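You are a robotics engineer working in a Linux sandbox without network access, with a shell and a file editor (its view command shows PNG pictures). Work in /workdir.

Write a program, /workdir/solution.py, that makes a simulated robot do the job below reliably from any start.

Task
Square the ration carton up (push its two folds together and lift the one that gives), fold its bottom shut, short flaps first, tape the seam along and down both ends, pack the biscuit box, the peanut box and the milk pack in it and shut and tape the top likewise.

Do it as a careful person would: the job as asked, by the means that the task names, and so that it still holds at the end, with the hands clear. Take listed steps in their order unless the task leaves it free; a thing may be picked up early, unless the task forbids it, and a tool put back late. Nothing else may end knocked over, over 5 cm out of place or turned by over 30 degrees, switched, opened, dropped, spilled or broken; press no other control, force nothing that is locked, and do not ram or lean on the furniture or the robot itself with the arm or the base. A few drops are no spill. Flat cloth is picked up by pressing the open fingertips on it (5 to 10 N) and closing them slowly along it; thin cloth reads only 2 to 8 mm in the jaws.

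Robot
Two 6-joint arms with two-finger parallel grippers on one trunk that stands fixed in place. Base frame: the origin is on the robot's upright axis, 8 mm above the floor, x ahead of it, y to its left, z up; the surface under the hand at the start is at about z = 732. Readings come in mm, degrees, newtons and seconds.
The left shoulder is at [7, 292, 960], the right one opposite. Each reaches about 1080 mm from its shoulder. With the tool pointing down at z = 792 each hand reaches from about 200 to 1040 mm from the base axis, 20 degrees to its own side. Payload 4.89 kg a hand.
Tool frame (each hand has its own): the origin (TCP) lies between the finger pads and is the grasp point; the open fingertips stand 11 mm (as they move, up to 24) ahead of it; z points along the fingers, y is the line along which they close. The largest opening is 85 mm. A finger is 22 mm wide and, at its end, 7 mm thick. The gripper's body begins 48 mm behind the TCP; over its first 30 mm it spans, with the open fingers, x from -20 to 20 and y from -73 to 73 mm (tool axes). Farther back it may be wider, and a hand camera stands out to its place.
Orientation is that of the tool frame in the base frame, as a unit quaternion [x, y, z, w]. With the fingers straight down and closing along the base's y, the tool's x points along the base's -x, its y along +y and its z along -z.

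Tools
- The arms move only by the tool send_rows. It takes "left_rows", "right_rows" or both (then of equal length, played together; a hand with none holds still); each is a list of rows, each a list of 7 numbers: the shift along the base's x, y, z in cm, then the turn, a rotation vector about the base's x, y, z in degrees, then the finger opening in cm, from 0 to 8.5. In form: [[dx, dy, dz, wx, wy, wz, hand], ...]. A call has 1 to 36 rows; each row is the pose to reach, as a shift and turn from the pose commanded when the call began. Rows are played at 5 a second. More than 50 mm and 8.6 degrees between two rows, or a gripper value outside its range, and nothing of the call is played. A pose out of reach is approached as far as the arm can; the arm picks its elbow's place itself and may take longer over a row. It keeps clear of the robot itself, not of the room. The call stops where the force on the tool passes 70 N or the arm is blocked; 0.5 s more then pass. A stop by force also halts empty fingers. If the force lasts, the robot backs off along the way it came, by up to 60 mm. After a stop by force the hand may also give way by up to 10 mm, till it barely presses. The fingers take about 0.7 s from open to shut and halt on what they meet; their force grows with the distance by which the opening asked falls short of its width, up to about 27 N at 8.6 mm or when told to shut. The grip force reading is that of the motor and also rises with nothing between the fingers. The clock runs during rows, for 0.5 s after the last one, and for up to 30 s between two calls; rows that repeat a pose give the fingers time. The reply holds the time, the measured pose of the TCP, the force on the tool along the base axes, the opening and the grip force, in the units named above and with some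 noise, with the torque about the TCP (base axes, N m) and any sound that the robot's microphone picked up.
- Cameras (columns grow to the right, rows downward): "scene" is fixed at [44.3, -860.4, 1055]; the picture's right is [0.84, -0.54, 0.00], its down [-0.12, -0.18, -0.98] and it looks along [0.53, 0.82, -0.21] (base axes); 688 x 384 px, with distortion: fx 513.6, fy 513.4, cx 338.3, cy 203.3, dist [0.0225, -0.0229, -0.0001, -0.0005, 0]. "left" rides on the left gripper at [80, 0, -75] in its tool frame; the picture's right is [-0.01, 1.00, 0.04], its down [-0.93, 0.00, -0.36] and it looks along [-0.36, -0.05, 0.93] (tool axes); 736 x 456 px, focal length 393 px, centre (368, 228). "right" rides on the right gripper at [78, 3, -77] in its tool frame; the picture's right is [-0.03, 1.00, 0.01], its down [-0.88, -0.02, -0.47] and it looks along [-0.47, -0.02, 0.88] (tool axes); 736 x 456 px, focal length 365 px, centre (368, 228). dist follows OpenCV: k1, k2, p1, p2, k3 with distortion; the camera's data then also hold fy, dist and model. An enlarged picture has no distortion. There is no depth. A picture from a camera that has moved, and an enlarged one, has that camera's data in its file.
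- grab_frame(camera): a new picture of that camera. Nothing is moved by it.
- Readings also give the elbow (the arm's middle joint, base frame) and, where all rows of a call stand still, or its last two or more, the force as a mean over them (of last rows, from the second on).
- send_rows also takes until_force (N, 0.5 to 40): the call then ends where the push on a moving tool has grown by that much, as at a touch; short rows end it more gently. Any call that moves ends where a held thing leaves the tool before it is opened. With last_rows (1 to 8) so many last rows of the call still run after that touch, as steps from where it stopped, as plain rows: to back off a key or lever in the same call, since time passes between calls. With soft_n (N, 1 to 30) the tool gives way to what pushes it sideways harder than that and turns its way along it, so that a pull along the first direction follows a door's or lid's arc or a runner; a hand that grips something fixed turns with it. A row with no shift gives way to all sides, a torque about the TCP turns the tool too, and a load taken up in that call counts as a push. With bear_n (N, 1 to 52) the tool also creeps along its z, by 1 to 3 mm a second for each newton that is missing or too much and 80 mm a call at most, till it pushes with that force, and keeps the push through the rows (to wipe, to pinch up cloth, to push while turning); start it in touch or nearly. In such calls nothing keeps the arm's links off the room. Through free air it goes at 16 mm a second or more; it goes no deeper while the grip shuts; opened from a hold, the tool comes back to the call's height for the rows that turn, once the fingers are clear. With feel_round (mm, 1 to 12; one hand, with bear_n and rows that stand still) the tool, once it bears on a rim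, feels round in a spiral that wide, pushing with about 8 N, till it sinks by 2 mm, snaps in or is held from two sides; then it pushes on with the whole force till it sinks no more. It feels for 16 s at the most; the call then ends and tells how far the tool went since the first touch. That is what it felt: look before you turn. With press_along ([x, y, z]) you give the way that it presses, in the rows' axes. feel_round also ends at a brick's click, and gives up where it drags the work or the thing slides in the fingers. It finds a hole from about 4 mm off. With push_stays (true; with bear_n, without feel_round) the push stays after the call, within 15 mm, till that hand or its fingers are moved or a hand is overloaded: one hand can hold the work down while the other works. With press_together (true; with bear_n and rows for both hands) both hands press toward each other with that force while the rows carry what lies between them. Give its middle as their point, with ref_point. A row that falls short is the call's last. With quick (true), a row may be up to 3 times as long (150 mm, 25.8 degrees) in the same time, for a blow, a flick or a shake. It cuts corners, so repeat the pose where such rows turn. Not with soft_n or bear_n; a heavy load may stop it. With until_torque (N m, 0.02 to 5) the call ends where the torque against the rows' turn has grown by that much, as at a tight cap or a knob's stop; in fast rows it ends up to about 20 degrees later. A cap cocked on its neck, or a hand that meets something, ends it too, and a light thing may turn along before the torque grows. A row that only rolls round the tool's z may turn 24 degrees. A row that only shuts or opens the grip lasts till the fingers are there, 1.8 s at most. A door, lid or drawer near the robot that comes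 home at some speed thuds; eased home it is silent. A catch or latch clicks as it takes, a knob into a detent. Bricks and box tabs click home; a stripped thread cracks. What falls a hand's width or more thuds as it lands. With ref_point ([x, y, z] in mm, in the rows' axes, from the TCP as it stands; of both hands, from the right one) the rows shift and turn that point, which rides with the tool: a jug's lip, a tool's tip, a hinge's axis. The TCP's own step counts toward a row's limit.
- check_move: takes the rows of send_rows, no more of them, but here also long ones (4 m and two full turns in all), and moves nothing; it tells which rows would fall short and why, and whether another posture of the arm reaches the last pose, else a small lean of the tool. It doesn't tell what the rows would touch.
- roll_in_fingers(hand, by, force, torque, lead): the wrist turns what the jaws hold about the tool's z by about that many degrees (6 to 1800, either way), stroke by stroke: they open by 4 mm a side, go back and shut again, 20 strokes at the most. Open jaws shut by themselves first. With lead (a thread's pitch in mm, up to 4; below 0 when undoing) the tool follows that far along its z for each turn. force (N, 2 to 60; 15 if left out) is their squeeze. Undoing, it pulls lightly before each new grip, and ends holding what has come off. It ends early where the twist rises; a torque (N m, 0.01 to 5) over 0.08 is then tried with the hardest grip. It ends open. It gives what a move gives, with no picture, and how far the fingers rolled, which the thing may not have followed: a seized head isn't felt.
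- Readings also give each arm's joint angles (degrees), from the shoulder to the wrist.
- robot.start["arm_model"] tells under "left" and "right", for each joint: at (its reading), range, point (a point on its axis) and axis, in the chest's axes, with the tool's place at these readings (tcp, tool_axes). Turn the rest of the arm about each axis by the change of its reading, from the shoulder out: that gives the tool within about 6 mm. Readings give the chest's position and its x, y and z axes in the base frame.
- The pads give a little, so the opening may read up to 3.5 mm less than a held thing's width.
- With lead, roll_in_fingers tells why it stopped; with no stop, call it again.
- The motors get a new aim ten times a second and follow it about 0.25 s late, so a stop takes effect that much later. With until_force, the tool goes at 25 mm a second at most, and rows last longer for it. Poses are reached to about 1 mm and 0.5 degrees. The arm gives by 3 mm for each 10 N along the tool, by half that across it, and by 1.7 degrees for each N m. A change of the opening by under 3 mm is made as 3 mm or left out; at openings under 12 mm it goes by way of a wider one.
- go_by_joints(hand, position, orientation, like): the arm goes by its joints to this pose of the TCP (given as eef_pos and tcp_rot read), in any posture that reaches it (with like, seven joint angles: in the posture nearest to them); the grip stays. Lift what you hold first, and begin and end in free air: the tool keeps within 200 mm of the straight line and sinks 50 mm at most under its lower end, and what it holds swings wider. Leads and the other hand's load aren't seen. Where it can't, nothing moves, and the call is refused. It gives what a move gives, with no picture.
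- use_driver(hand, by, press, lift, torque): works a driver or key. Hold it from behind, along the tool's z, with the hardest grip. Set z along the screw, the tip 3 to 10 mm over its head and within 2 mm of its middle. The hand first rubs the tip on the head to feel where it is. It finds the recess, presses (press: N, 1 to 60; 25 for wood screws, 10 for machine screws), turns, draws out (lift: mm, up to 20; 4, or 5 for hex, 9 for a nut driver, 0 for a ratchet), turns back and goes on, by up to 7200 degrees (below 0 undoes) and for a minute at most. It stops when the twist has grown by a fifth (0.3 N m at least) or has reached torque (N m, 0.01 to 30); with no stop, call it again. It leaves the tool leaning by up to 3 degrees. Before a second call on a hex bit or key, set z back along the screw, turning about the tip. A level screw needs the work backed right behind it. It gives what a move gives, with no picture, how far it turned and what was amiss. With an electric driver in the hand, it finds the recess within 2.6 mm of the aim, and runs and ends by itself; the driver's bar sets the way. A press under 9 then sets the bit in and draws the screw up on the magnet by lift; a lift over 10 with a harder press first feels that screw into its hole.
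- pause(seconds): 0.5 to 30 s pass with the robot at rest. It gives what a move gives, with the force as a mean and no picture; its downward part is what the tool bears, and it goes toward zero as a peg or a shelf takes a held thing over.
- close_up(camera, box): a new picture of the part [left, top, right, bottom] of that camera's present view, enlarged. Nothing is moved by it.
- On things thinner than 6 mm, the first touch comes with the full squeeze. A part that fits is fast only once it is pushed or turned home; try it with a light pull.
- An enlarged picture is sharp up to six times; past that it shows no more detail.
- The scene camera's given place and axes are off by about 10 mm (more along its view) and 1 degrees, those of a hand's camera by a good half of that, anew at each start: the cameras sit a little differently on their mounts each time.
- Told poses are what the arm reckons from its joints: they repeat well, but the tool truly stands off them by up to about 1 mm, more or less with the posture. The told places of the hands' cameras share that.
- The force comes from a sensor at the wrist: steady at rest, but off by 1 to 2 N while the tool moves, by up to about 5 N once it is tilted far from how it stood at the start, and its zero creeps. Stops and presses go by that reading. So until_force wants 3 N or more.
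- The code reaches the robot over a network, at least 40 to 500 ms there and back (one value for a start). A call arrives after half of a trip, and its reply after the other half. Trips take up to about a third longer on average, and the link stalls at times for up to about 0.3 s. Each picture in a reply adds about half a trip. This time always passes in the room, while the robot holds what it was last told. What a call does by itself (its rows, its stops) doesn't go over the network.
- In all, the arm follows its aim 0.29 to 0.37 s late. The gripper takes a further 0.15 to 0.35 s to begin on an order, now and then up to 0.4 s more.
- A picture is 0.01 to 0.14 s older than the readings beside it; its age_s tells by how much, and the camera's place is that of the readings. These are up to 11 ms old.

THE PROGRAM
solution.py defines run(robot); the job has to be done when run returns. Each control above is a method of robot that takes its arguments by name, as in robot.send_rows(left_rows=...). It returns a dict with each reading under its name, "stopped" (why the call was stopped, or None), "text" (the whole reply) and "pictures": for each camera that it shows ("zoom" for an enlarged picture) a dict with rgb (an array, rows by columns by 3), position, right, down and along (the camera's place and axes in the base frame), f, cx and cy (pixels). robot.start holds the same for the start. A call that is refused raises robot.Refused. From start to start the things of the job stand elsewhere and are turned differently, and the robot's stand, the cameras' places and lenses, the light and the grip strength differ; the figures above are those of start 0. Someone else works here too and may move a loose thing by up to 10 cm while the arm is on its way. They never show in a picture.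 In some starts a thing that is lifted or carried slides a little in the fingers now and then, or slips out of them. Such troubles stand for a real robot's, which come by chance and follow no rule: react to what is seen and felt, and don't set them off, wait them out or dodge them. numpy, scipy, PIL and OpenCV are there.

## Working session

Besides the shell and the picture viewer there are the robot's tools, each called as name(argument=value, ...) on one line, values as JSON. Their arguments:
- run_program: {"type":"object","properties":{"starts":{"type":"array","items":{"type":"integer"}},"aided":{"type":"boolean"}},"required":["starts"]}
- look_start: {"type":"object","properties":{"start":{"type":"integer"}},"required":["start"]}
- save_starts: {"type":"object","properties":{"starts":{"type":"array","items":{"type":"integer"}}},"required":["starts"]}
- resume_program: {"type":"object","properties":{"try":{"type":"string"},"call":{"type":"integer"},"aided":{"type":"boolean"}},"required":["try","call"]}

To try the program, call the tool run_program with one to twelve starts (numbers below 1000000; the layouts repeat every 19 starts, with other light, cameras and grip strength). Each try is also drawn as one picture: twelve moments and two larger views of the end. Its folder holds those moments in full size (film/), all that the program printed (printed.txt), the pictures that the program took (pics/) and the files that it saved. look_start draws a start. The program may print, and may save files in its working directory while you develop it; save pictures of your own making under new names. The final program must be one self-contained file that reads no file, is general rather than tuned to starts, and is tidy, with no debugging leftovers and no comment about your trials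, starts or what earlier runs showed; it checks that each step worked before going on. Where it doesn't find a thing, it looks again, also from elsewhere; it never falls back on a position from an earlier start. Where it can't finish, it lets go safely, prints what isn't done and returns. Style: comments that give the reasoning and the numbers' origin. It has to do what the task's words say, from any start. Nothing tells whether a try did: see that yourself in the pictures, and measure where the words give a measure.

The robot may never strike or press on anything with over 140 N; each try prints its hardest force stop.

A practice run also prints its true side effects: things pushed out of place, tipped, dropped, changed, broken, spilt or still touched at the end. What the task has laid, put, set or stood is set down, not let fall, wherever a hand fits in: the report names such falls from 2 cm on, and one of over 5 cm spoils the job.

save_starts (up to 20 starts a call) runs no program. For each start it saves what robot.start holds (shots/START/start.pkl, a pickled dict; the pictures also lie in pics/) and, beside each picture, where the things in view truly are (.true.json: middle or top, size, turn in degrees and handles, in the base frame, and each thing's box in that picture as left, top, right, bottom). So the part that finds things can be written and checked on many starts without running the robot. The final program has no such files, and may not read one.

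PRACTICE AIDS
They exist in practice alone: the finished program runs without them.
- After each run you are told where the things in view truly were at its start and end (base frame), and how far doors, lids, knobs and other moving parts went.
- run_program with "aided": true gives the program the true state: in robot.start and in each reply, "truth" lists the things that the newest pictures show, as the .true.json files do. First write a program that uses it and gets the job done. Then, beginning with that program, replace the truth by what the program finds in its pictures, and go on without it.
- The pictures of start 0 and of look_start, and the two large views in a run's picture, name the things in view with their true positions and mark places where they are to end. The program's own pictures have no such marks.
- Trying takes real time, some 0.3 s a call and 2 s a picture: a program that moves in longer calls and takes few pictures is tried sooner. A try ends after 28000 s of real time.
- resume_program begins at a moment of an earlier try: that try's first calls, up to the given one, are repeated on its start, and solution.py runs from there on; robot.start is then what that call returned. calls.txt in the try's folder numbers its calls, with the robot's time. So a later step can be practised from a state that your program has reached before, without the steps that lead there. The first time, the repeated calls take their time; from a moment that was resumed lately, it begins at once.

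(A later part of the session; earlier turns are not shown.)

run_program(starts=[67,60,69,74,65,66,57,62,72,75], aided=true)

```text
start 67: the program ran to its end; ended at 663 s after 368 calls; force stops 0; side effects: none; picture: runs/057_start67/film.png
truly, at the start (base frame, mm): ration carton middle [795.0, -145.0, 751.0], turned -55.0 degrees; biscuit box middle [776.0, 142.0, 770.0], turned -137.0 degrees; ration carton inside top [754.0, -174.0, 823.0], turned -55.0 degrees; peanut box middle [643.0, 93.0, 767.0], turned 66.0 degrees; milk pack middle [814.0, 63.0, 798.0], turned -16.0 degrees; ration carton left bottom flap middle [703.0, -167.0, 758.0], turned to 0.0 degrees (shut 90.0, open 0.0)
truly, at the end (base frame, mm): ration carton middle [697.0, -146.0, 876.0], turned -76.0 degrees; biscuit box middle [776.0, 142.0, 770.0], turned -137.0 degrees; peanut box middle [640.0, 100.0, 767.0], turned 67.0 degrees; milk pack middle [811.0, 63.0, 798.0], turned -16.0 degrees
truly, parts that move: ration carton left bottom flap turns from 90 (shut) to 0 (open) degrees: 0 at the start, 0 to 0 on the way, -0 at the end; ration carton back bottom flap turns from 90 (shut) to 0 (open) degrees: 0 at the start, 0 to 0 on the way, 0 at the end; ration carton right bottom flap turns from 90 (shut) to 0 (open) degrees: -0 at the start, -0 to -0 on the way, 0 at the end; ration carton left wall turns from 90 (shut) to 0 (open) degrees: 2 at the start, 2 to 135 on the way, 89.3 at the end; ration carton left top flap turns from 90 (shut) to 0 (open) degrees: 0 at the start, 0 to 0 on the way, 0 at the end; ration carton front bottom flap turns from 90 (shut) to 0 (open) degrees: 0 at the start, 0 to 0 on the way, 0 at the end; ration carton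 front top flap turns from 90 (shut) to 0 (open) degrees: 0 at the start, 0 to 0 on the way, 0 at the end; ration carton back wall turns from 90 (shut) to 0 (open) degrees: 178 at the start, 45 to 178 on the way, 90.7 at the end
Letting go, because a move was stopped (stopped in row 3 (left hand): the arm was blocked; the commanded pose is now the measured one).
Letting go, because a move was stopped (stopped in row 6 (left hand): the arm was blocked (forearm on something outside); the commanded pose is now the measured one).
Letting go, because a move was stopped (stopped in row 6 (left hand): the arm was blocked (forearm on something outside); the commanded pose is now the measured one).
Letting go, because an arm did not reach its pose.
Letting go, because there is no free way for the arms.
Letting go, because an arm did not reach its pose.
Letting go, because there is no free way for the arms.
Not done: slide it to where there is room; fold the bottom's short flaps; fold the bottom's long flaps; tape the bottom; tip the carton onto its end; set it upright; slide it clear of the goods; open its top; pack the biscuit box; pack the peanut box; pack the milk pack; slide the full carton to where there is room; fold the top's short flaps; fold the top's long flaps; tape the top; put the tape gun back; take the hands away
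real 762

start 60: the program ran to its end; ended at 1141 s after 600 calls; force stops 0; side effects: none; picture: runs/057_start60/film.png
truly, at the start (base frame, mm): ration carton middle [454.0, -103.0, 751.0], turned -116.0 degrees; biscuit box middle [398.0, 207.0, 768.0], turned -48.0 degrees; ration carton inside top [410.0, -81.0, 822.0], turned -116.0 degrees; peanut box middle [505.0, 220.0, 765.0], turned 44.0 degrees; milk pack middle [429.0, 64.0, 795.0], turned 29.0 degrees; leaflet middle [772.0, -84.0, 881.0], turned -87.0 degrees; ration carton left top flap middle [548.0, -110.0, 757.0], turned to 0.0 degrees (shut 90.0, open 0.0); ration carton front top flap middle [536.0, -143.0, 751.0], turned to 0.0 degrees (shut 90.0, open 0.0); ration carton back top flap middle [474.0, -269.0, 759.0], turned to 0.0 degrees (shut 90.0, open 0.0); ration carton left wall middle [470.0, -71.0, 757.0], turned to 2.0 degrees (shut 90.0, open 0.0); ration carton back wall middle [392.0, -228.0, 759.0], turned to 178.0 degrees (shut 90.0, open 0.0); red tape gun middle [544.0, -523.0, 778.0], turned -11.0 degrees; ration carton left bottom flap middle [391.0, -33.0, 757.0], turned to 0.0 degrees (shut 90.0, open 0.0); ration carton front bottom flap middle [372.0, -62.0, 751.0], turned to 0.0 degrees (shut 90.0, open 0.0); ration carton back bottom flap middle [310.0, -188.0, 759.0], turned to 0.0 degrees (shut 90.0, open 0.0)
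truly, at the end (base frame, mm): ration carton middle [492.0, -122.0, 806.0], turned 167.0 degrees; red tape gun middle [543.0, -524.0, 778.0], turned -11.0 degrees; ration carton back top flap middle [509.0, -16.0, 862.0], turned to 90.3 degrees (shut 90.0, open 0.0); ration carton right top flap middle [435.0, -35.0, 858.0], turned to 90.0 degrees (shut 90.0, open 0.0); ration carton back wall middle [517.0, 19.0, 806.0], turned to 92.7 degrees (shut 90.0, open 0.0)
truly, parts that move: ration carton left top flap turns from 90 (shut) to 0 (open) degrees: 0 at the start, 0 to 146 on the way, 90 at the end; ration carton front top flap turns from 90 (shut) to 0 (open) degrees: 0 at the start, -88.3 to 90.4 on the way, 90.3 at the end; ration carton back top flap turns from 90 (shut) to 0 (open) degrees: 0 at the start, -87.8 to 90.3 on the way, 90.3 at the end; ration carton left wall turns from 90 (shut) to 0 (open) degrees: 2 at the start, 2 to 135 on the way, 87.3 at the end; ration carton back wall turns from 90 (shut) to 0 (open) degrees: 178 at the start, 45 to 178 on the way, 92.7 at the end; ration carton left bottom flap turns from 90 (shut) to 0 (open) degrees: 0 at the start, 0 to 146.2 on the way, 89.7 at the end; ration carton front bottom flap turns from 90 (shut) to 0 (open) degrees: 0 at the start, -1.5 to 90.4 on the way, 90 at the end; ration carton back bottom flap turns from 90 (shut) to 0 (open) degrees: 0 at the start, -1.5 to 90.3 on the way, 90 at the end
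real 1216

start 69: the program ran to its end; ended at 966 s after 473 calls; force stops 0; side effects: none; picture: runs/057_start69/film.png
truly, at the start (base frame, mm): ration carton middle [509.0, -122.0, 736.0], turned -131.0 degrees; biscuit box middle [447.0, 98.0, 756.0], turned 138.0 degrees; ration carton inside top [471.0, -90.0, 808.0], turned -131.0 degrees; peanut box middle [590.0, 196.0, 752.0], turned -171.0 degrees; milk pack middle [530.0, 24.0, 783.0], turned -23.0 degrees; leaflet middle [760.0, -280.0, 867.0], turned -94.0 degrees; ration carton back top flap middle [486.0, -288.0, 745.0], turned to 0.0 degrees (shut 90.0, open 0.0); ration carton front top flap middle [578.0, -182.0, 736.0], turned to 0.0 degrees (shut 90.0, open 0.0); ration carton left top flap middle [598.0, -153.0, 742.0], turned to 0.0 degrees (shut 90.0, open 0.0); red tape gun middle [417.0, -499.0, 763.0], turned 14.0 degrees; ration carton back wall middle [417.0, -228.0, 745.0], turned to 178.0 degrees (shut 90.0, open 0.0); ration carton left wall middle [532.0, -96.0, 742.0], turned to 2.0 degrees (shut 90.0, open 0.0); ration carton left bottom flap middle [466.0, -38.0, 742.0], turned to 0.0 degrees (shut 90.0, open 0.0); ration carton front bottom flap middle [440.0, -62.0, 736.0], turned to 0.0 degrees (shut 90.0, open 0.0); ration carton back bottom flap middle [348.0, -168.0, 745.0], turned to 0.0 degrees (shut 90.0, open 0.0)
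truly, at the end (base frame, mm): ration carton middle [472.0, -209.0, 792.0], turned 157.0 degrees; red tape gun middle [417.0, -499.0, 763.0], turned 15.0 degrees
truly, parts that move: ration carton back top flap turns from 90 (shut) to 0 (open) degrees: 0 at the start, -87.6 to 90.4 on the way, 90.3 at the end; ration carton front top flap turns from 90 (shut) to 0 (open) degrees: 0 at the start, -88 to 90.4 on the way, 90.3 at the end; ration carton left top flap turns from 90 (shut) to 0 (open) degrees: 0 at the start, 0 to 146.6 on the way, 90.1 at the end; ration carton back wall turns from 90 (shut) to 0 (open) degrees: 178 at the start, 45 to 178 on the way, 92.6 at the end; ration carton left wall turns from 90 (shut) to 0 (open) degrees: 2 at the start, 2 to 135 on the way, 87.4 at the end; ration carton left bottom flap turns from 90 (shut) to 0 (open) degrees: 0 at the start, 0 to 147.4 on the way, 89.7 at the end; ration carton front bottom flap turns from 90 (shut) to 0 (open) degrees: 0 at the start, -1.3 to 90.4 on the way, 90 at the end; ration carton back bottom flap turns from 90 (shut) to 0 (open) degrees: 0 at the start, -1.5 to 90.3 on the way, 90 at the end
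real 1037

start 74: the program ran to its end; ended at 1249 s after 625 calls; force stops 0; side effects: none; picture: runs/057_start74/film.png
truly, at the start (base frame, mm): ration carton middle [356.0, -122.0, 734.0], turned -103.0 degrees; biscuit box middle [571.0, 226.0, 754.0], turned -110.0 degrees; ration carton inside top [308.0, -111.0, 806.0], turned -103.0 degrees; peanut box middle [406.0, 87.0, 751.0], turned 162.0 degrees; milk pack middle [559.0, 4.0, 777.0], turned -70.0 degrees; ration carton back top flap middle [414.0, -279.0, 743.0], turned to 0.0 degrees (shut 90.0, open 0.0); ration carton front top flap middle [445.0, -143.0, 734.0], turned to 0.0 degrees (shut 90.0, open 0.0); ration carton back wall middle [325.0, -258.0, 743.0], turned to 178.0 degrees (shut 90.0, open 0.0); ration carton left top flap middle [449.0, -108.0, 740.0], turned to 0.0 degrees (shut 90.0, open 0.0); leaflet middle [779.0, -215.0, 865.0], turned -104.0 degrees; ration carton left wall middle [364.0, -88.0, 740.0], turned to 2.0 degrees (shut 90.0, open 0.0); ration carton back bottom flap middle [236.0, -238.0, 743.0], turned to 0.0 degrees (shut 90.0, open 0.0); red tape gun middle [516.0, -553.0, 761.0], turned -27.0 degrees; ration carton front bottom flap middle [267.0, -101.0, 734.0], turned to 0.0 degrees (shut 90.0, open 0.0); ration carton left bottom flap middle [279.0, -68.0, 740.0], turned to 0.0 degrees (shut 90.0, open 0.0)
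truly, at the end (base frame, mm): ration carton middle [489.0, -124.0, 790.0], turned 167.0 degrees; red tape gun middle [513.0, -553.0, 761.0], turned -27.0 degrees; ration carton back top flap middle [508.0, -18.0, 845.0], turned to 90.3 degrees (shut 90.0, open 0.0)
truly, parts that move: ration carton back top flap turns from 90 (shut) to 0 (open) degrees: 0 at the start, -88.3 to 90.3 on the way, 90.3 at the end; ration carton front top flap turns from 90 (shut) to 0 (open) degrees: 0 at the start, -87.9 to 90.3 on the way, 90.3 at the end; ration carton back wall turns from 90 (shut) to 0 (open) degrees: 178 at the start, 45.4 to 178 on the way, 92.7 at the end; ration carton left top flap turns from 90 (shut) to 0 (open) degrees: 0 at the start, 0 to 146.1 on the way, 90 at the end; ration carton left wall turns from 90 (shut) to 0 (open) degrees: 2 at the start, 2 to 134.6 on the way, 87.3 at the end; ration carton back bottom flap turns from 90 (shut) to 0 (open) degrees: 0 at the start, -1.5 to 90.3 on the way, 90 at the end; ration carton front bottom flap turns from 90 (shut) to 0 (open) degrees: 0 at the start, -1.5 to 90.3 on the way, 90 at the end; ration carton left bottom flap turns from 90 (shut) to 0 (open) degrees: 0 at the start, 0 to 145 on the way, 89.7 at the end
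Letting go, because the load slipped from the fingers.
real 1324

start 65: the program ran to its end; ended at 803 s after 448 calls; force stops 0; side effects: none; picture: runs/057_start65/film.png
truly, at the start (base frame, mm): biscuit box middle [295.0, 42.0, 760.0], turned 102.0 degrees; ration carton inside top [287.0, -179.0, 814.0], turned -62.0 degrees; peanut box middle [484.0, -13.0, 757.0], turned 70.0 degrees; milk pack middle [392.0, 218.0, 792.0], turned 155.0 degrees; leaflet middle [729.0, -161.0, 873.0], turned -72.0 degrees; ration carton right top flap middle [491.0, -269.0, 745.0], turned to -0.0 degrees (shut 90.0, open 0.0); ration carton left top flap middle [391.0, -84.0, 749.0], turned to 0.0 degrees (shut 90.0, open 0.0); red tape gun middle [538.0, -613.0, 770.0], turned 19.0 degrees; ration carton front top flap middle [411.0, -113.0, 742.0], turned to 0.0 degrees (shut 90.0, open 0.0); ration carton back top flap middle [477.0, -236.0, 751.0], turned to 0.0 degrees (shut 90.0, open 0.0); ration carton right wall middle [414.0, -310.0, 745.0], turned to 2.0 degrees (shut 90.0, open 0.0); ration carton back wall middle [397.0, -279.0, 751.0], turned to 178.0 degrees (shut 90.0, open 0.0); ration carton right bottom flap middle [336.0, -352.0, 745.0], turned to -0.0 degrees (shut 90.0, open 0.0); ration carton left wall middle [314.0, -125.0, 749.0], turned to 2.0 degrees (shut 90.0, open 0.0); ration carton back bottom flap middle [316.0, -322.0, 751.0], turned to 0.0 degrees (shut 90.0, open 0.0)
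truly, at the end (base frame, mm): ration carton middle [456.0, -255.0, 798.0], turned 39.0 degrees; ration carton left top flap middle [446.0, -355.0, 850.0], turned to 90.0 degrees (shut 90.0, open 0.0); red tape gun middle [539.0, -614.0, 770.0], turned 19.0 degrees; ration carton left wall middle [419.0, -378.0, 798.0], turned to 88.9 degrees (shut 90.0, open 0.0); ration carton back top flap middle [526.0, -338.0, 854.0], turned to 90.3 degrees (shut 90.0, open 0.0); ration carton front top flap middle [478.0, -283.0, 854.0], turned to 90.3 degrees (shut 90.0, open 0.0); ration carton back wall middle [548.0, -366.0, 798.0], turned to 91.1 degrees (shut 90.0, open 0.0)
truly, parts that move: ration carton right top flap turns from 90 (shut) to 0 (open) degrees: -0 at the start, -0.5 to 145.6 on the way, 90 at the end; ration carton left top flap turns from 90 (shut) to 0 (open) degrees: 0 at the start, 0 to 146.4 on the way, 90 at the end; ration carton front top flap turns from 90 (shut) to 0 (open) degrees: 0 at the start, -87.9 to 90.3 on the way, 90.3 at the end; ration carton back top flap turns from 90 (shut) to 0 (open) degrees: 0 at the start, -88.4 to 90.3 on the way, 90.3 at the end; ration carton right wall turns from 90 (shut) to 0 (open) degrees: 2 at the start, 2 to 135 on the way, 88.9 at the end; ration carton back wall turns from 90 (shut) to 0 (open) degrees: 178 at the start, 45 to 178 on the way, 91.1 at the end; ration carton right bottom flap turns from 90 (shut) to 0 (open) degrees: -0 at the start, -0 to 146.3 on the way, 89.7 at the end; ration carton left wall turns from 90 (shut) to 0 (open) degrees: 2 at the start, 2 to 135 on the way, 88.9 at the end
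real 980

start 66: the program ran to its end; ended at 816 s after 443 calls; force stops 0; side effects: none; picture: runs/057_start66/film.png
truly, at the start (base frame, mm): ration carton middle [664.0, -227.0, 739.0], turned -91.0 degrees; biscuit box middle [840.0, 89.0, 756.0], turned -165.0 degrees; ration carton inside top [614.0, -226.0, 811.0], turned -91.0 degrees; peanut box middle [834.0, 228.0, 754.0], turned 133.0 degrees; milk pack middle [739.0, 8.0, 788.0], turned -100.0 degrees; ration carton back bottom flap middle [570.0, -365.0, 748.0], turned to 0.0 degrees (shut 90.0, open 0.0); ration carton front bottom flap middle [572.0, -225.0, 739.0], turned to 0.0 degrees (shut 90.0, open 0.0); ration carton left bottom flap middle [577.0, -190.0, 746.0], turned to 0.0 degrees (shut 90.0, open 0.0); ration carton right bottom flap middle [573.0, -400.0, 742.0], turned to -0.0 degrees (shut 90.0, open 0.0); ration carton back wall middle [661.0, -367.0, 748.0], turned to 178.0 degrees (shut 90.0, open 0.0); ration carton left wall middle [664.0, -192.0, 746.0], turned to 2.0 degrees (shut 90.0, open 0.0); ration carton right wall middle [661.0, -402.0, 742.0], turned to 2.0 degrees (shut 90.0, open 0.0); ration carton back top flap middle [753.0, -368.0, 748.0], turned to 0.0 degrees (shut 90.0, open 0.0); ration carton left top flap middle [752.0, -193.0, 746.0], turned to 0.0 degrees (shut 90.0, open 0.0); ration carton front top flap middle [755.0, -229.0, 739.0], turned to 0.0 degrees (shut 90.0, open 0.0)
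truly, at the end (base frame, mm): ration carton middle [646.0, -217.0, 795.0], turned 158.0 degrees
truly, parts that move: ration carton back bottom flap turns from 90 (shut) to 0 (open) degrees: 0 at the start, -1.5 to 90.3 on the way, 90 at the end; ration carton front bottom flap turns from 90 (shut) to 0 (open) degrees: 0 at the start, -1.5 to 90.3 on the way, 90 at the end; ration carton left bottom flap turns from 90 (shut) to 0 (open) degrees: 0 at the start, 0 to 147.6 on the way, 89.7 at the end; ration carton right bottom flap turns from 90 (shut) to 0 (open) degrees: -0 at the start, -0 to 144.3 on the way, 89.7 at the end; ration carton back wall turns from 90 (shut) to 0 (open) degrees: 178 at the start, 45.1 to 178 on the way, 92.7 at the end; ration carton left wall turns from 90 (shut) to 0 (open) degrees: 2 at the start, 2 to 134.9 on the way, 87.3 at the end; ration carton right wall turns from 90 (shut) to 0 (open) degrees: 2 at the start, 2 to 134.9 on the way, 87.3 at the end; ration carton back top flap turns from 90 (shut) to 0 (open) degrees: 0 at the start, -87.6 to 90.3 on the way, 90.3 at the end
real 1001

start 57: the program ran to its end; ended at 797 s after 446 calls; force stops 0; side effects: none; picture: runs/057_start57/film.png
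truly, at the start (base frame, mm): ration carton middle [402.0, -167.0, 733.0], turned -79.0 degrees; biscuit box middle [342.0, 41.0, 752.0], turned 13.0 degrees; ration carton inside top [353.0, -176.0, 805.0], turned -79.0 degrees; peanut box middle [453.0, 114.0, 749.0], turned 12.0 degrees; milk pack middle [620.0, 25.0, 777.0], turned 42.0 degrees; ration carton back top flap middle [518.0, -287.0, 742.0], turned to 0.0 degrees (shut 90.0, open 0.0); ration carton back wall middle [429.0, -304.0, 742.0], turned to 178.0 degrees (shut 90.0, open 0.0); red tape gun middle [468.0, -621.0, 760.0], turned 32.0 degrees; ration carton back bottom flap middle [339.0, -321.0, 742.0], turned to 0.0 degrees (shut 90.0, open 0.0); ration carton left top flap middle [481.0, -116.0, 740.0], turned to 0.0 degrees (shut 90.0, open 0.0); leaflet middle [784.0, -217.0, 864.0], turned -95.0 degrees; ration carton front top flap middle [492.0, -149.0, 733.0], turned to 0.0 degrees (shut 90.0, open 0.0); ration carton left wall middle [396.0, -132.0, 740.0], turned to 2.0 degrees (shut 90.0, open 0.0)
truly, at the end (base frame, mm): ration carton middle [502.0, -192.0, 789.0], turned 157.0 degrees; red tape gun middle [469.0, -619.0, 760.0], turned 32.0 degrees
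truly, parts that move: ration carton back top flap turns from 90 (shut) to 0 (open) degrees: 0 at the start, -88.1 to 90.3 on the way, 90.3 at the end; ration carton back wall turns from 90 (shut) to 0 (open) degrees: 178 at the start, 45 to 178 on the way, 92.7 at the end; ration carton back bottom flap turns from 90 (shut) to 0 (open) degrees: 0 at the start, -1.5 to 90.3 on the way, 90 at the end; ration carton left top flap turns from 90 (shut) to 0 (open) degrees: 0 at the start, 0 to 146.4 on the way, 90 at the end; ration carton front top flap turns from 90 (shut) to 0 (open) degrees: 0 at the start, -88.2 to 90.3 on the way, 90.3 at the end; ration carton left wall turns from 90 (shut) to 0 (open) degrees: 2 at the start, 2 to 135 on the way, 87.3 at the end; ration carton left bottom flap turns from 90 (shut) to 0 (open) degrees: 0 at the start, 0 to 146.3 on the way, 89.7 at the end; ration carton front bottom flap turns from 90 (shut) to 0 (open) degrees: 0 at the start, -1.5 to 90.3 on the way, 90 at the end
real 888

start 62: the program ran to its end; ended at 807 s after 482 calls; force stops 0; side effects: none; picture: runs/057_start62/film.png
truly, at the start (base frame, mm): ration carton middle [781.0, -180.0, 746.0], turned -98.0 degrees; biscuit box middle [741.0, 51.0, 766.0], turned 26.0 degrees; ration carton inside top [732.0, -173.0, 818.0], turned -98.0 degrees; peanut box middle [741.0, 138.0, 762.0], turned 30.0 degrees; milk pack middle [588.0, 161.0, 792.0], turned -180.0 degrees; ration carton back bottom flap middle [671.0, -306.0, 755.0], turned to 0.0 degrees (shut 90.0, open 0.0); ration carton right bottom flap middle [670.0, -341.0, 748.0], turned to -0.0 degrees (shut 90.0, open 0.0); ration carton back wall middle [761.0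, -319.0, 755.0], turned to 178.0 degrees (shut 90.0, open 0.0); ration carton back top flap middle [851.0, -331.0, 755.0], turned to 0.0 degrees (shut 90.0, open 0.0); ration carton front bottom flap middle [690.0, -167.0, 746.0], turned to 0.0 degrees (shut 90.0, open 0.0); ration carton left bottom flap middle [699.0, -133.0, 752.0], turned to 0.0 degrees (shut 90.0, open 0.0); ration carton left wall middle [786.0, -145.0, 752.0], turned to 2.0 degrees (shut 90.0, open 0.0); ration carton front top flap middle [871.0, -193.0, 746.0], turned to 0.0 degrees (shut 90.0, open 0.0); ration carton left top flap middle [872.0, -158.0, 752.0], turned to 0.0 degrees (shut 90.0, open 0.0)
truly, at the end (base frame, mm): ration carton middle [709.0, -53.0, 801.0], turned -173.0 degrees
truly, parts that move: ration carton back bottom flap turns from 90 (shut) to 0 (open) degrees: 0 at the start, -1.5 to 90.3 on the way, 90 at the end; ration carton right bottom flap turns from 90 (shut) to 0 (open) degrees: -0 at the start, -0 to 142.7 on the way, 89.7 at the end; ration carton back wall turns from 90 (shut) to 0 (open) degrees: 178 at the start, 45.1 to 178 on the way, 92.7 at the end; ration carton back top flap turns from 90 (shut) to 0 (open) degrees: 0 at the start, -88.1 to 90.3 on the way, 90.3 at the end; ration carton front bottom flap turns from 90 (shut) to 0 (open) degrees: 0 at the start, -1.5 to 90.3 on the way, 90 at the end; ration carton left bottom flap turns from 90 (shut) to 0 (open) degrees: 0 at the start, 0 to 149 on the way, 89.7 at the end; ration carton left wall turns from 90 (shut) to 0 (open) degrees: 2 at the start, 2 to 134.9 on the way, 87.3 at the end; ration carton front top flap turns from 90 (shut) to 0 (open) degrees: 0 at the start, -87.5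 to 90.3 on the way, 90.3 at the end
Letting go, because the load slipped from the fingers.
real 916

start 72: the program ran to its end; ended at 795 s after 470 calls; force stops 0; side effects: none; picture: runs/057_start72/film.png
truly, at the start (base frame, mm): ration carton middle [643.0, -154.0, 741.0], turned -92.0 degrees; biscuit box middle [739.0, 184.0, 758.0], turned 7.0 degrees; ration carton inside top [594.0, -153.0, 813.0], turned -92.0 degrees; peanut box middle [756.0, 61.0, 755.0], turned -12.0 degrees; milk pack middle [866.0, 105.0, 790.0], turned 177.0 degrees; ration carton back bottom flap middle [548.0, -291.0, 750.0], turned to 0.0 degrees (shut 90.0, open 0.0); ration carton back wall middle [639.0, -294.0, 750.0], turned to 178.0 degrees (shut 90.0, open 0.0); ration carton front bottom flap middle [552.0, -152.0, 741.0], turned to 0.0 degrees (shut 90.0, open 0.0); ration carton left bottom flap middle [557.0, -117.0, 747.0], turned to 0.0 degrees (shut 90.0, open 0.0); ration carton back top flap middle [731.0, -297.0, 750.0], turned to 0.0 degrees (shut 90.0, open 0.0); ration carton left wall middle [644.0, -119.0, 747.0], turned to 2.0 degrees (shut 90.0, open 0.0); ration carton front top flap middle [735.0, -157.0, 741.0], turned to 0.0 degrees (shut 90.0, open 0.0); ration carton left top flap middle [732.0, -121.0, 747.0], turned to 0.0 degrees (shut 90.0, open 0.0); red tape gun middle [627.0, -614.0, 768.0], turned 1.0 degrees
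truly, at the end (base frame, mm): ration carton middle [622.0, -216.0, 797.0], turned 157.0 degrees; red tape gun middle [628.0, -614.0, 768.0], turned 1.0 degrees
truly, parts that move: ration carton back bottom flap turns from 90 (shut) to 0 (open) degrees: 0 at the start, -1.5 to 90.3 on the way, 90 at the end; ration carton back wall turns from 90 (shut) to 0 (open) degrees: 178 at the start, 45 to 178 on the way, 92.7 at the end; ration carton front bottom flap turns from 90 (shut) to 0 (open) degrees: 0 at the start, -1.1 to 90.3 on the way, 90 at the end; ration carton left bottom flap turns from 90 (shut) to 0 (open) degrees: 0 at the start, 0 to 145.7 on the way, 89.7 at the end; ration carton back top flap turns from 90 (shut) to 0 (open) degrees: 0 at the start, -87.9 to 90.3 on the way, 90.3 at the end; ration carton left wall turns from 90 (shut) to 0 (open) degrees: 2 at the start, 2 to 135 on the way, 87.3 at the end; ration carton front top flap turns from 90 (shut) to 0 (open) degrees: 0 at the start, -88 to 90.3 on the way, 90.3 at the end; ration carton left top flap turns from 90 (shut) to 0 (open) degrees: 0 at the start, 0 to 147.1 on the way, 90 at the end
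real 925

start 75: the program ran to its end; ended at 721 s after 428 calls; force stops 0; side effects: none; picture: runs/057_start75/film.png
truly, at the start (base frame, mm): ration carton middle [635.0, -167.0, 735.0], turned -94.0 degrees; biscuit box middle [585.0, 118.0, 754.0], turned -30.0 degrees; ration carton inside top [585.0, -163.0, 807.0], turned -94.0 degrees; peanut box middle [751.0, 172.0, 751.0], turned 2.0 degrees; milk pack middle [832.0, -67.0, 781.0], turned -40.0 degrees; ration carton back wall middle [625.0, -306.0, 744.0], turned to 178.0 degrees (shut 90.0, open 0.0); ration carton right bottom flap middle [535.0, -335.0, 738.0], turned to -0.0 degrees (shut 90.0, open 0.0); ration carton back bottom flap middle [534.0, -300.0, 744.0], turned to 0.0 degrees (shut 90.0, open 0.0); ration carton back top flap middle [716.0, -313.0, 744.0], turned to 0.0 degrees (shut 90.0, open 0.0); red tape gun middle [588.0, -596.0, 762.0], turned -16.0 degrees; ration carton front bottom flap middle [544.0, -160.0, 735.0], turned to 0.0 degrees (shut 90.0, open 0.0); ration carton front top flap middle [726.0, -174.0, 735.0], turned to 0.0 degrees (shut 90.0, open 0.0); ration carton left wall middle [637.0, -132.0, 741.0], turned to 2.0 degrees (shut 90.0, open 0.0); ration carton left bottom flap middle [550.0, -125.0, 741.0], turned to 0.0 degrees (shut 90.0, open 0.0); ration carton left top flap middle [725.0, -138.0, 741.0], turned to 0.0 degrees (shut 90.0, open 0.0); leaflet middle [977.0, -322.0, 866.0], turned -101.0 degrees
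truly, at the end (base frame, mm): ration carton middle [617.0, -188.0, 791.0], turned 160.0 degrees; red tape gun middle [588.0, -596.0, 762.0], turned -16.0 degrees
truly, parts that move: ration carton back wall turns from 90 (shut) to 0 (open) degrees: 178 at the start, 45 to 178 on the way, 92.2 at the end; ration carton right bottom flap turns from 90 (shut) to 0 (open) degrees: -0 at the start, -0 to 146.3 on the way, 89.7 at the end; ration carton back bottom flap turns from 90 (shut) to 0 (open) degrees: 0 at the start, -1.5 to 90.3 on the way, 90 at the end; ration carton back top flap turns from 90 (shut) to 0 (open) degrees: 0 at the start, -87 to 90.3 on the way, 90.3 at the end; ration carton front bottom flap turns from 90 (shut) to 0 (open) degrees: 0 at the start, -1.5 to 90.4 on the way, 90 at the end; ration carton front top flap turns from 90 (shut) to 0 (open) degrees: 0 at the start, -88.2 to 90.3 on the way, 90.3 at the end; ration carton left wall turns from 90 (shut) to 0 (open) degrees: 2 at the start, 2 to 135 on the way, 87.8 at the end; ration carton left bottom flap turns from 90 (shut) to 0 (open) degrees: 0 at the start, 0 to 144.3 on the way, 89.7 at the end
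real 818
```

```bash
cd /workdir; cat dev/lg.sh; W=170 dev/lg.sh 057_start67 1 3 | head -120
```

```text
#!/bin/bash
# lg.sh RUN FROM_STAGE [TO_STAGE]: the log without plain travels
awk -v a=$2 -v b=${3:-99} '/STAGE/{on=($4>=a && $4<=b)} on' /workdir/runs/$1/log.txt | grep -v -E '^[0-9]+ t[0-9]+ T/.*[0-9]  $' | cut -c1-${W:-190}
69 # STAGE 1 square the carton up
69 # plan A 6 (763.1 -132.0 747.4 -80.0)
72 = W2 B 0 0 0 0 T 0 0 0 0 M[ 835. -203.  756.]
73 # fit still_there/hover/drag_flat (794.3 -143.1 747.4 -55.8) [] 0.40 from (794.6 -143.9 747.4 -54.5)
73 # still carton hover/drag_flat/square_up 0.40
74 t99 drag_flat/square_up/persist L(0.4 0.3 1.1) R(-1.3 0.7 0.0) g33,32 w 0.0 0.0  
75 t100 touch/drag_flat/square_up L(-0.1 -0.1 2.1) R(-0.7 0.7 -0.2) g30,32 w 0.0 0.0  ['stopped in row 5 (left hand): touch']
76 t102 touch/drag_flat/square_up L(0.3 -0.4 1.4) R(-1.1 0.9 0.9) g31,30 w 0.0 0.0  ['stopped in row 5 (right hand): touch']
77 t104 drag_flat/square_up/persist L(0.0 0.0 4.5) R(-2.1 1.3 5.8) g30,30 w 0.0 0.0  
78 t106 drag_flat/square_up/persist L(1.4 -0.3 4.8) R(2.5 0.8 5.7) g30,30 w 0.0 0.0  
79 t108 drag_flat/square_up/persist L(0.4 0.7 0.2) R(-1.2 1.0 -0.5) g32,32 w 0.0 0.0  
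82 = W2 B 0 0 0 0 T 0 0 0 0 C[768, -135, 751] y-77.0 t0 M[ 783. -203.  756.]
83 # fit locate_carton/drag_flat/square_up (767.9 -133.2 747.4 -76.9) [] 0.68 from (763.1 -132.0 747.4 -80.0)
83 # way square (-30,) 21
87 # fit still_there/hover/square_up (769.2 -133.7 747.4 -77.0) [] 0.39 from (767.9 -133.2 747.4 -76.9)
87 # still carton hover/square_up/persist 0.39
88 t117 square_up/persist L(0.4 0.1 0.6) R(-0.6 0.8 -0.2) g32,33 w 0.0 0.0  
89 t119 touch/square_up/persist L(-0.4 0.4 1.4) R(-0.3 0.9 0.0) g33,32 w 0.0 0.0  ['stopped in row 5 (left hand): touch']
90 t121 touch/square_up/persist L(-0.3 0.3 0.5) R(-0.6 0.7 -0.1) g32,32 w 0.0 0.0  
90 # fit set_table/square_up/persist (794.3 -143.9 747.8 -54.7) [] 0.79 from (794.4 -144.0 747.8 -54.7)
90 # table 747.8
91 t123 square_up/persist L(-0.4 0.3 0.0) R(-0.9 0.7 0.4) g32,32 w 0.0 0.0  
92 t125 square_up/persist L(-5.5 21.8 1.7) R(4.3 -19.7 0.3) g30,30 w 0.0 0.0  
93 t128 square_up/persist L(-1.3 5.3 0.2) R(0.2 -4.8 1.1) g30,30 w 0.0 0.0  
94 t134 square_up/persist L(-0.2 3.1 -0.3) R(-0.4 -2.1 1.1) g30,30 w 0.0 0.0  
95 t145 wait/square_up/persist L(-0.3 3.3 0.1) R(0.0 -1.9 1.4) g30,30 w 0.0 0.0  
96 t150 square_up/persist L(0.0 0.2 0.1) R(-1.2 1.2 -0.3) g33,32 w 0.0 0.0  
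99 = W87 B 0 0 0 0 T 0 0 - 0 C[767, -135, 751] y-77.0 t0 M[ 768. -138.  823.]
100 # fit locate_carton/square_up/persist (767.2 -133.8 747.8 -76.8) [87.7] 0.77 from (767.9 -133.2 747.8 -76.9)
100 # STAGE 2 stand it bottom up
100 # way stand (20, 35) -1
103 = W87 B 0 0 0 0 T 0 0 0 0 C[767, -135, 751] y-77.0 t0 M[ 768. -138.  823.]
104 # fit still_there/hover/roll (766.7 -134.6 747.8 -78.1) [88.1] 0.51 from (767.2 -133.8 747.8 -76.8)
104 # still carton hover/roll/stand_up 0.51
105 t162 roll/stand_up/persist L(0.1 -0.6 1.0) R(-2.2 1.4 0.1) g0,0 w 69.9 69.9  
106 t163 roll/stand_up/persist L(1.0 -1.1 1.6) R(-2.0 1.4 -0.4) g0,0 w 69.9 69.9  ['stopped in row 3 (left hand): the arm was blocked']
106 # PRINT Letting go, because a move was stopped (stopped in row 3 (left hand): the arm was blocked; the commanded pose is now the measured one).
107 t165 let_go/persist L(0.7 -1.6 1.2) R(-2.4 1.3 0.3) g0,0 w 69.9 69.9  
108 t168 let_go/persist L(0.8 -1.1 0.8) R(-2.5 0.7 0.5) g0,0 w 69.9 69.9  
109 t172 let_go/persist L(0.8 -0.9 0.7) R(-2.1 1.3 -0.1) g0,0 w 69.9 69.9  
114 = W88 B 0 0 0 0 T 0 0 - 0 C[766, -131, 751] y-77.0 t0 M[ 766.5 -134.   823. ]
115 # fit locate_carton/put_in_order/persist (766.3 -130.1 747.8 -76.8) [88.] 0.77 from (767.2 -133.8 747.8 -76.8)
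115 # way stand (20, 35) -1
118 = W88 B 0 0 0 0 T 0 0 0 0 C[766, -131, 751] y-77.0 t0 M[ 766.5 -134.   823. ]
119 # fit still_there/hover/roll (765.6 -130.6 747.8 -78.9) [88.4] 0.35 from (766.3 -130.1 747.8 -76.8)
119 # still carton hover/roll/stand_up 0.35
120 t189 roll/stand_up/persist L(1.0 -1.1 1.2) R(-2.6 1.2 0.0) g0,0 w 70.4 70.4  ['stopped in row 6 (left hand): the arm was blocked (forearm on something outside)']
120 # PRINT Letting go, because a move was stopped (stopped in row 6 (left hand): the arm was blocked (forearm on something outside); the commanded pose is now the measur
121 t190 let_go/persist L(0.7 -2.4 3.2) R(-2.3 1.6 0.1) g0,0 w 70.4 70.4  
122 t193 let_go/persist L(1.1 -1.1 0.6) R(-2.2 1.7 0.5) g0,0 w 70.4 70.4  
123 t197 let_go/persist L(0.6 -1.1 0.3) R(-2.8 1.5 -0.8) g0,0 w 70.4 70.4  
128 = W88 B 0 0 0 0 T 0 0 - 0 C[766, -131, 751] y-77.0 t0 M[ 766.5 -134.   823. ]
129 # fit locate_carton/put_in_order/persist (766.3 -130.2 747.8 -76.7) [87.9] 0.78 from (766.3 -130.1 747.8 -76.8)
129 # way stand (20, 35) -1
132 = W88 B 0 0 0 0 T 0 0 0 0 C[766, -131, 751] y-77.0 t0 M[ 766.5 -134.   823. ]
133 # fit still_there/hover/roll (765.9 -130.5 747.8 -79.0) [88.3] 0.36 from (766.3 -130.2 747.8 -76.7)
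133 # still carton hover/roll/stand_up 0.36
134 t212 roll/stand_up/persist L(0.6 -1.2 1.2) R(-2.8 1.9 -0.3) g0,0 w 70.4 69.7  ['stopped in row 6 (left hand): the arm was blocked (forearm on something outside)']
134 # PRINT Letting go, because a move was stopped (stopped in row 6 (left hand): the arm was blocked (forearm on something outside); the commanded pose is now the measur
135 t214 let_go/persist L(0.4 -1.3 0.9) R(-2.9 1.7 -0.3) g0,0 w 70.4 69.9  
136 t217 let_go/persist L(1.6 -0.6 0.8) R(-2.8 1.3 -0.3) g0,0 w 70.4 69.7  
137 t220 let_go/persist L(1.1 -0.8 0.7) R(-2.1 1.3 -1.1) g0,0 w 70.4 69.7  
142 = W88 B 0 0 0 0 T 0 0 - 0 C[766, -131, 751] y-77.0 t0 M[ 766.5 -134.   823. ]
143 # fit locate_carton/put_in_order/persist (766.1 -130.6 747.8 -76.8) [88.2] 0.71 from (766.3 -130.2 747.8 -76.7)
143 # way stand (20, 35) -1
146 = W88 B 0 0 0 0 T 0 0 0 0 C[766, -131, 751] y-77.0 t0 M[ 766.5 -134.   823. ]
147 # fit still_there/hover/roll (765.7 -130.8 747.8 -78.4) [88.3] 0.34 from (766.1 -130.6 747.8 -76.8)
147 # still carton hover/roll/stand_up 0.34
148 t236 roll/stand_up/persist L(0.8 -1.0 1.1) R(-2.4 1.3 0.5) g0,0 w 70.4 70.4  
149 t238 roll/stand_up/persist L(-1.8 9.2 0.8) R(-0.5 -7.0 1.4) g1,1 w 70.8 70.8  
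150 t239 roll/stand_up/persist L(-2.6 11.8 0.7) R(0.7 -11.0 -0.1) g2,2 w 71.3 70.8  
151 t245 roll/stand_up/persist L(-2.2 11.8 0.6) R(1.6 -9.3 0.8) g2,2 w 74.8 74.8  
152 t248 roll/stand_up/persist L(1.0 0.7 0.2) R(-1.2 1.1 -0.8) g0,0 w 74.1 74.1  
155 = W89 B 0 0 0 0 T 0 0 0 - C[697, -146, 876] y-76.0 t90 M[ 767.5 -130.   876. ]
156 # fit locate_carton/roll/stand_up (768.2 -131.6 747.8 -75.8) [90.4  0.5 -2.2  0.6  1.5] 0.82 from (766.1 -130.6 747.8 -76.8)
156 # STAGE 3 slide it to where there is room
159 = W89 B 0 0 0 0 T - 0 0 0 C[697, -146, 876] y-76.0 t90
160 # fit still_there/glance/slide_to_work (1203.0 -319.4 747.8 70.5) [] 0.49 from (1201.6 -319.3 747.8 69.8)
160 # still gun glance/slide_to_work/persist 0.49
163 = W89 B - 0 0 0 T - 0 - 0 C[697, -146, 876] y-76.0 t90
166 = W89 B 0 0 0 0 T - 0 - 0 C[697, -146, 876] y-76.0 t90 M[ 767.5 -130.   876. ]
169 = W89 B - 0 0 0 T - 0 - 0 C[697, -146, 876] y-76.0 t90
169 # spot find/locate/find_again (1201.6 -319.3 747.8 66.0) 0.82
169 # fit locate/find_again/glance (1202.0 -319.2 747.8 69.9) [] 0.64 from 
172 = W89 B 0 0 0 0 T - 0 - 0 C[697, -146, 876] y-76.0 t90
175 = W89 B - 0 - 0 T - 0 - - C[697, -146, 876] y-76.0 t90
179 = W89 B 0 0 0 0 T - 0 - 0 C[697, -146, 876] y-76.0 t90 M[ 767.5 -130.   876. ]
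179 # spot find/locate/find_again (1201.6 -319.3 747.8 66.0) 0.95
179 # fit locate/find_again/glance (1200.3 -319.4 747.8 68.9) [] 0.74 from 
179 # spot find/locate/find_again (1201.6 -319.3 747.8 66.0) 0.89
179 # fit locate/find_again/glance (1200.6 -319.4 747.8 68.8) [] 0.68 from 
182 = W89 B 0 0 0 0 T 0 - 0 0 C[697, -146, 876] y-76.0 t90 M[ 767.5 -130.   876. ]
183 # fit still_there/glance/slide_to_work (776.1 143.2 747.8 -136.3) [115.9  46.   39.9] 0.88 from (776.3 143.1 747.8 -136.5)
183 # spot find/still_there/glance (776.3 149.1 747.8 42.0) 0.95
183 # fit still_there/glance/slide_to_work (774.9 143.4 747.8 43.7) [114.7  45.7  42.2] 0.93 from 
183 # still biscuit box glance/slide_to_work/persist 0.88
187 # fit still_there/glance/slide_to_work (643.2 99.9 747.8 67.2) [86.  42.9 34.2] 0.78 from (642.0 93.9 747.8 66.5)
187 # spot find/still_there/glance (636.0 99.9 747.8 66.0) 0.78
187 # fit still_there/glance/slide_to_work (639.1 101.5 747.8 67.1) [84.9 49.7 35.9] 0.93 from 
187 # still peanut box glance/slide_to_work/persist 0.78
190 = W89 B 0 0 0 0 T 0 0 0 0 C[697, -146, 876] y-76.0 t90 M[ 767.5 -130.   876. ]
191 # fit still_there/glance/slide_to_work (813.4 63.9 747.8 163.7) [40.4 33.1 97.1] 0.93 from (813.5 64.2 747.8 163.6)
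191 # spot find/still_there/glance (705.5 -43.8 747.8 0.0) 0.00
191 # fit still_there/glance/slide_to_work (705.5 -43.8 747.8 0.0) [40 33 95] 0.00 from 
191 # still milk pack glance/slide_to_work/persist 0.93
191 # raising 8
191 # raising 8
191 # raising 8
191 # raising 8
191 # raising 16
191 # raising 16
191 # raising 16
191 # raising 16
191 # raising 8
191 # raising 24
191 # raising 24
191 # raising 24
191 # raising 24
191 # raising 16
191 # raising 0
```

View /workdir/runs/057_start67/film.png

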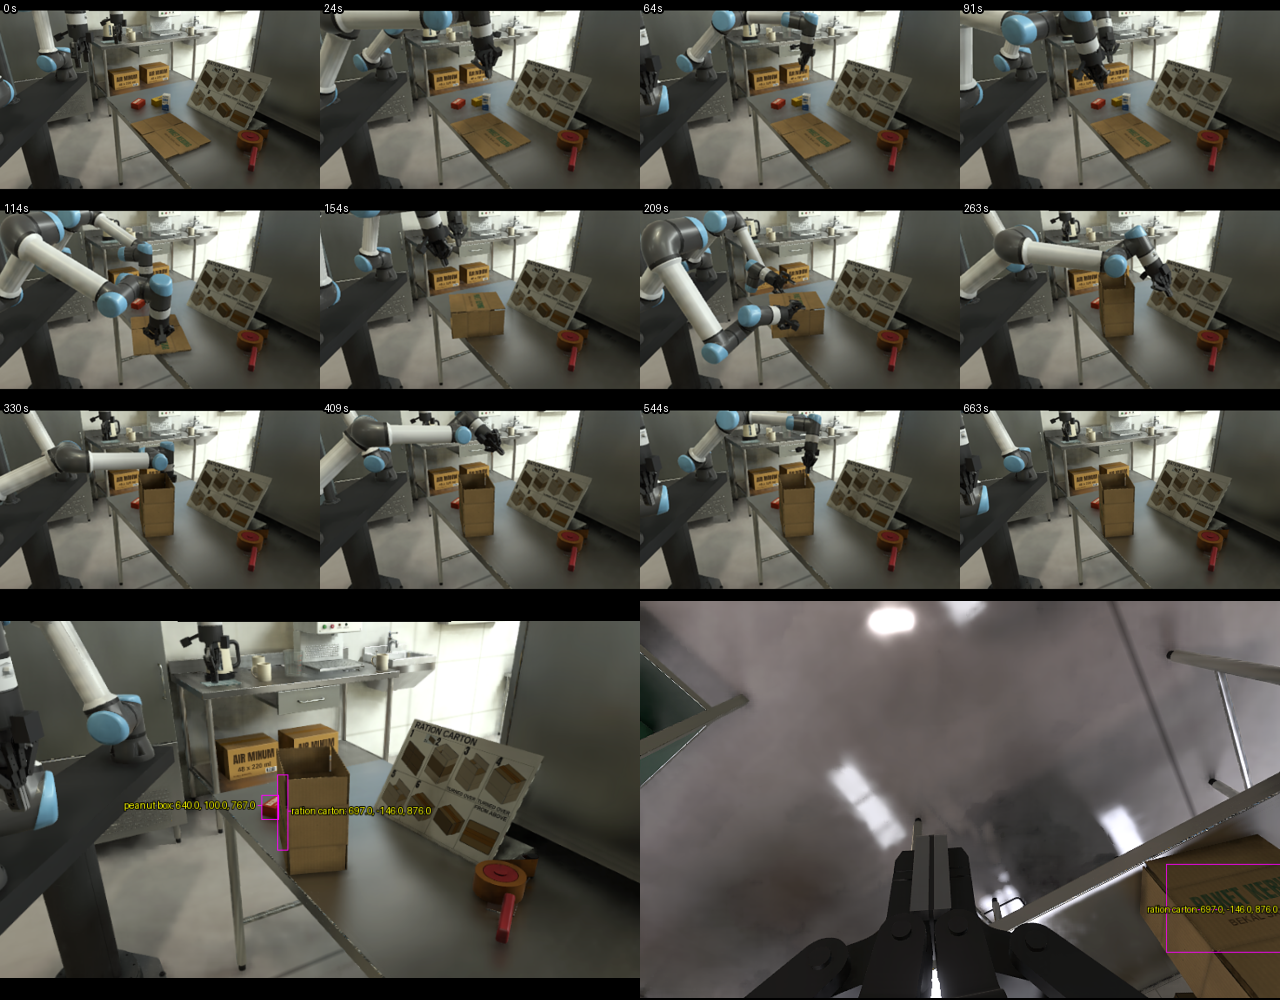

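```bash
cd /workdir && W=170 dev/lg.sh 057_start67 3 | grep -v -E "raising| = W|# fit|# spot" | sed -n 6,70p
```

```text
202 t321 T/hover L(0.3 0.0 -0.2) R(-0.7 0.6 -0.8) g0,0 w 49.7 49.7  ['right hand out of reach, approached as far as the arm can: row 26 (row 26: joint 3 at its end (1 is 
203 # still milk pack hover/take/pick_up 0.89
204 t328 take/pick_up/rake L(0.0 0.3 -0.2) R(-0.2 0.7 0.2) g0,0 w 49.7 49.7  
205 t330 grip/take/pick_up L(0.2 0.2 -0.2) R(-0.2 0.5 0.0) g0,14 w 49.7 31.5  
206 t332 pick_up/rake/ready_gun L(0.0 0.0 0.0) R(-1.2 0.4 -1.5) g0,14 w 49.7 31.5  ['right hand out of reach, approached as far as the arm can: row 6 (row 6: joint 3 at i
206 # PRINT Letting go, because an arm did not reach its pose.
207 t333 let_go/persist L(0.5 0.0 0.2) R(-0.7 0.8 -1.2) g0,15 w 49.7 31.5  ['right hand out of reach, approached as far as the arm can: row 1 (row 1: joint 3 at its end (
208 t334 T/put_back L(0.0 -0.2 0.2) R(-0.5 0.2 -1.7) g0,14 w 49.7 31.5  ['right hand out of reach, approached as far as the arm can: row 1 (row 1: joint 3 at its end (1 i
209 t335 put_back/let_go/persist L(-0.2 -0.3 -0.1) R(-0.2 0.4 -1.5) g0,14 w 49.7 31.5  ['right hand out of reach, approached as far as the arm can: row 1 (row 1: joint 3 
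210 t343 touch/put_back/let_go L(-0.2 0.1 0.1) R(-1.3 0.2 -0.6) g0,15 w 49.7 31.5  
211 t346 touch/put_back/let_go L(-0.1 0.1 0.4) R(-0.8 0.8 1.3) g0,15 w 49.7 31.5  ['stopped in row 8 (right hand): touch']
212 t348 grip/release/put_back L(-0.3 0.0 0.4) R(-0.4 0.3 0.8) g0,0 w 49.7 49.2  
213 t350 put_back/let_go/persist L(-0.2 0.2 0.3) R(-0.7 0.6 -0.7) g0,0 w 49.7 49.2  
217 # still gun glance/slide_to_work/persist 0.00
223 # CHECK can_follow/T right hand would fall short: row 1 (row 1: joint 3 at its end (1 is at the shoulder); short by 7.0 mm and 0.0 degrees; another posture of the arm
251 # still biscuit box glance/slide_to_work/persist 0.88
255 # still peanut box glance/slide_to_work/persist 0.78
259 # still milk pack glance/slide_to_work/persist 0.85
268 # PRINT Letting go, because there is no free way for the arms.
269 t472 let_go/persist L(0.3 -0.5 0.5) R(0.0 1.0 0.3) g32,28 w 0.0 0.0  
279 # still gun glance/slide_to_work/persist 0.49
302 # still biscuit box glance/slide_to_work/persist 0.90
306 # still peanut box glance/slide_to_work/persist 0.78
310 # still milk pack glance/slide_to_work/persist 0.85
322 # still milk pack hover/take/pick_up 0.88
323 t556 take/pick_up/rake L(0.0 -0.6 0.3) R(-1.2 0.8 0.3) g0,0 w 49.2 49.7  
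324 t559 grip/take/pick_up L(0.1 -0.6 0.2) R(-1.4 0.5 0.2) g0,18 w 49.2 31.5  
325 t561 pick_up/rake/ready_gun L(-0.1 -0.7 0.2) R(-1.6 1.1 -2.1) g0,17 w 49.2 31.5  ['right hand out of reach, approached as far as the arm can: row 6 (row 6: joint 3 at
325 # PRINT Letting go, because an arm did not reach its pose.
326 t562 let_go/persist L(-0.3 -1.0 0.3) R(-0.7 0.3 -2.4) g0,18 w 49.2 31.5  ['right hand out of reach, approached as far as the arm can: row 1 (row 1: joint 3 at its end
327 t563 T/put_back L(-0.1 -0.9 0.2) R(-1.1 0.7 -2.0) g0,18 w 49.2 31.5  ['right hand out of reach, approached as far as the arm can: row 1 (row 1: joint 3 at its end (1 
328 t564 put_back/let_go/persist L(0.1 -0.8 0.2) R(-1.0 1.0 -1.5) g0,18 w 49.2 31.5  ['right hand out of reach, approached as far as the arm can: row 1 (row 1: joint 3 at
329 t572 touch/put_back/let_go L(-0.2 -1.1 0.4) R(-1.1 0.6 -1.4) g0,18 w 49.2 31.5  
330 t574 touch/put_back/let_go L(-0.1 -0.6 0.2) R(-0.3 1.2 -0.2) g0,18 w 49.2 31.5  ['stopped in row 8 (right hand): touch']
331 t576 grip/release/put_back L(-0.3 -0.7 0.2) R(-0.4 0.8 -0.4) g0,0 w 49.2 49.9  
332 t578 put_back/let_go/persist L(-0.4 -0.5 0.1) R(-0.9 -0.2 0.5) g0,0 w 49.2 49.9  
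336 # still gun glance/slide_to_work/persist 0.00
348 # still biscuit box glance/slide_to_work/persist 0.88
352 # still peanut box glance/slide_to_work/persist 0.78
356 # still milk pack glance/slide_to_work/persist 0.85
365 # PRINT Letting go, because there is no free way for the arms.
366 t659 let_go/persist L(-0.4 -0.7 -0.1) R(-0.5 0.7 -0.4) g31,33 w 0.0 0.0  
368 # PRINT Not done: slide it to where there is room; fold the bottom's short flaps; fold the bottom's long flaps; tape the bottom; tip the carton onto its end; set it u
368 # PRINT real 762
```

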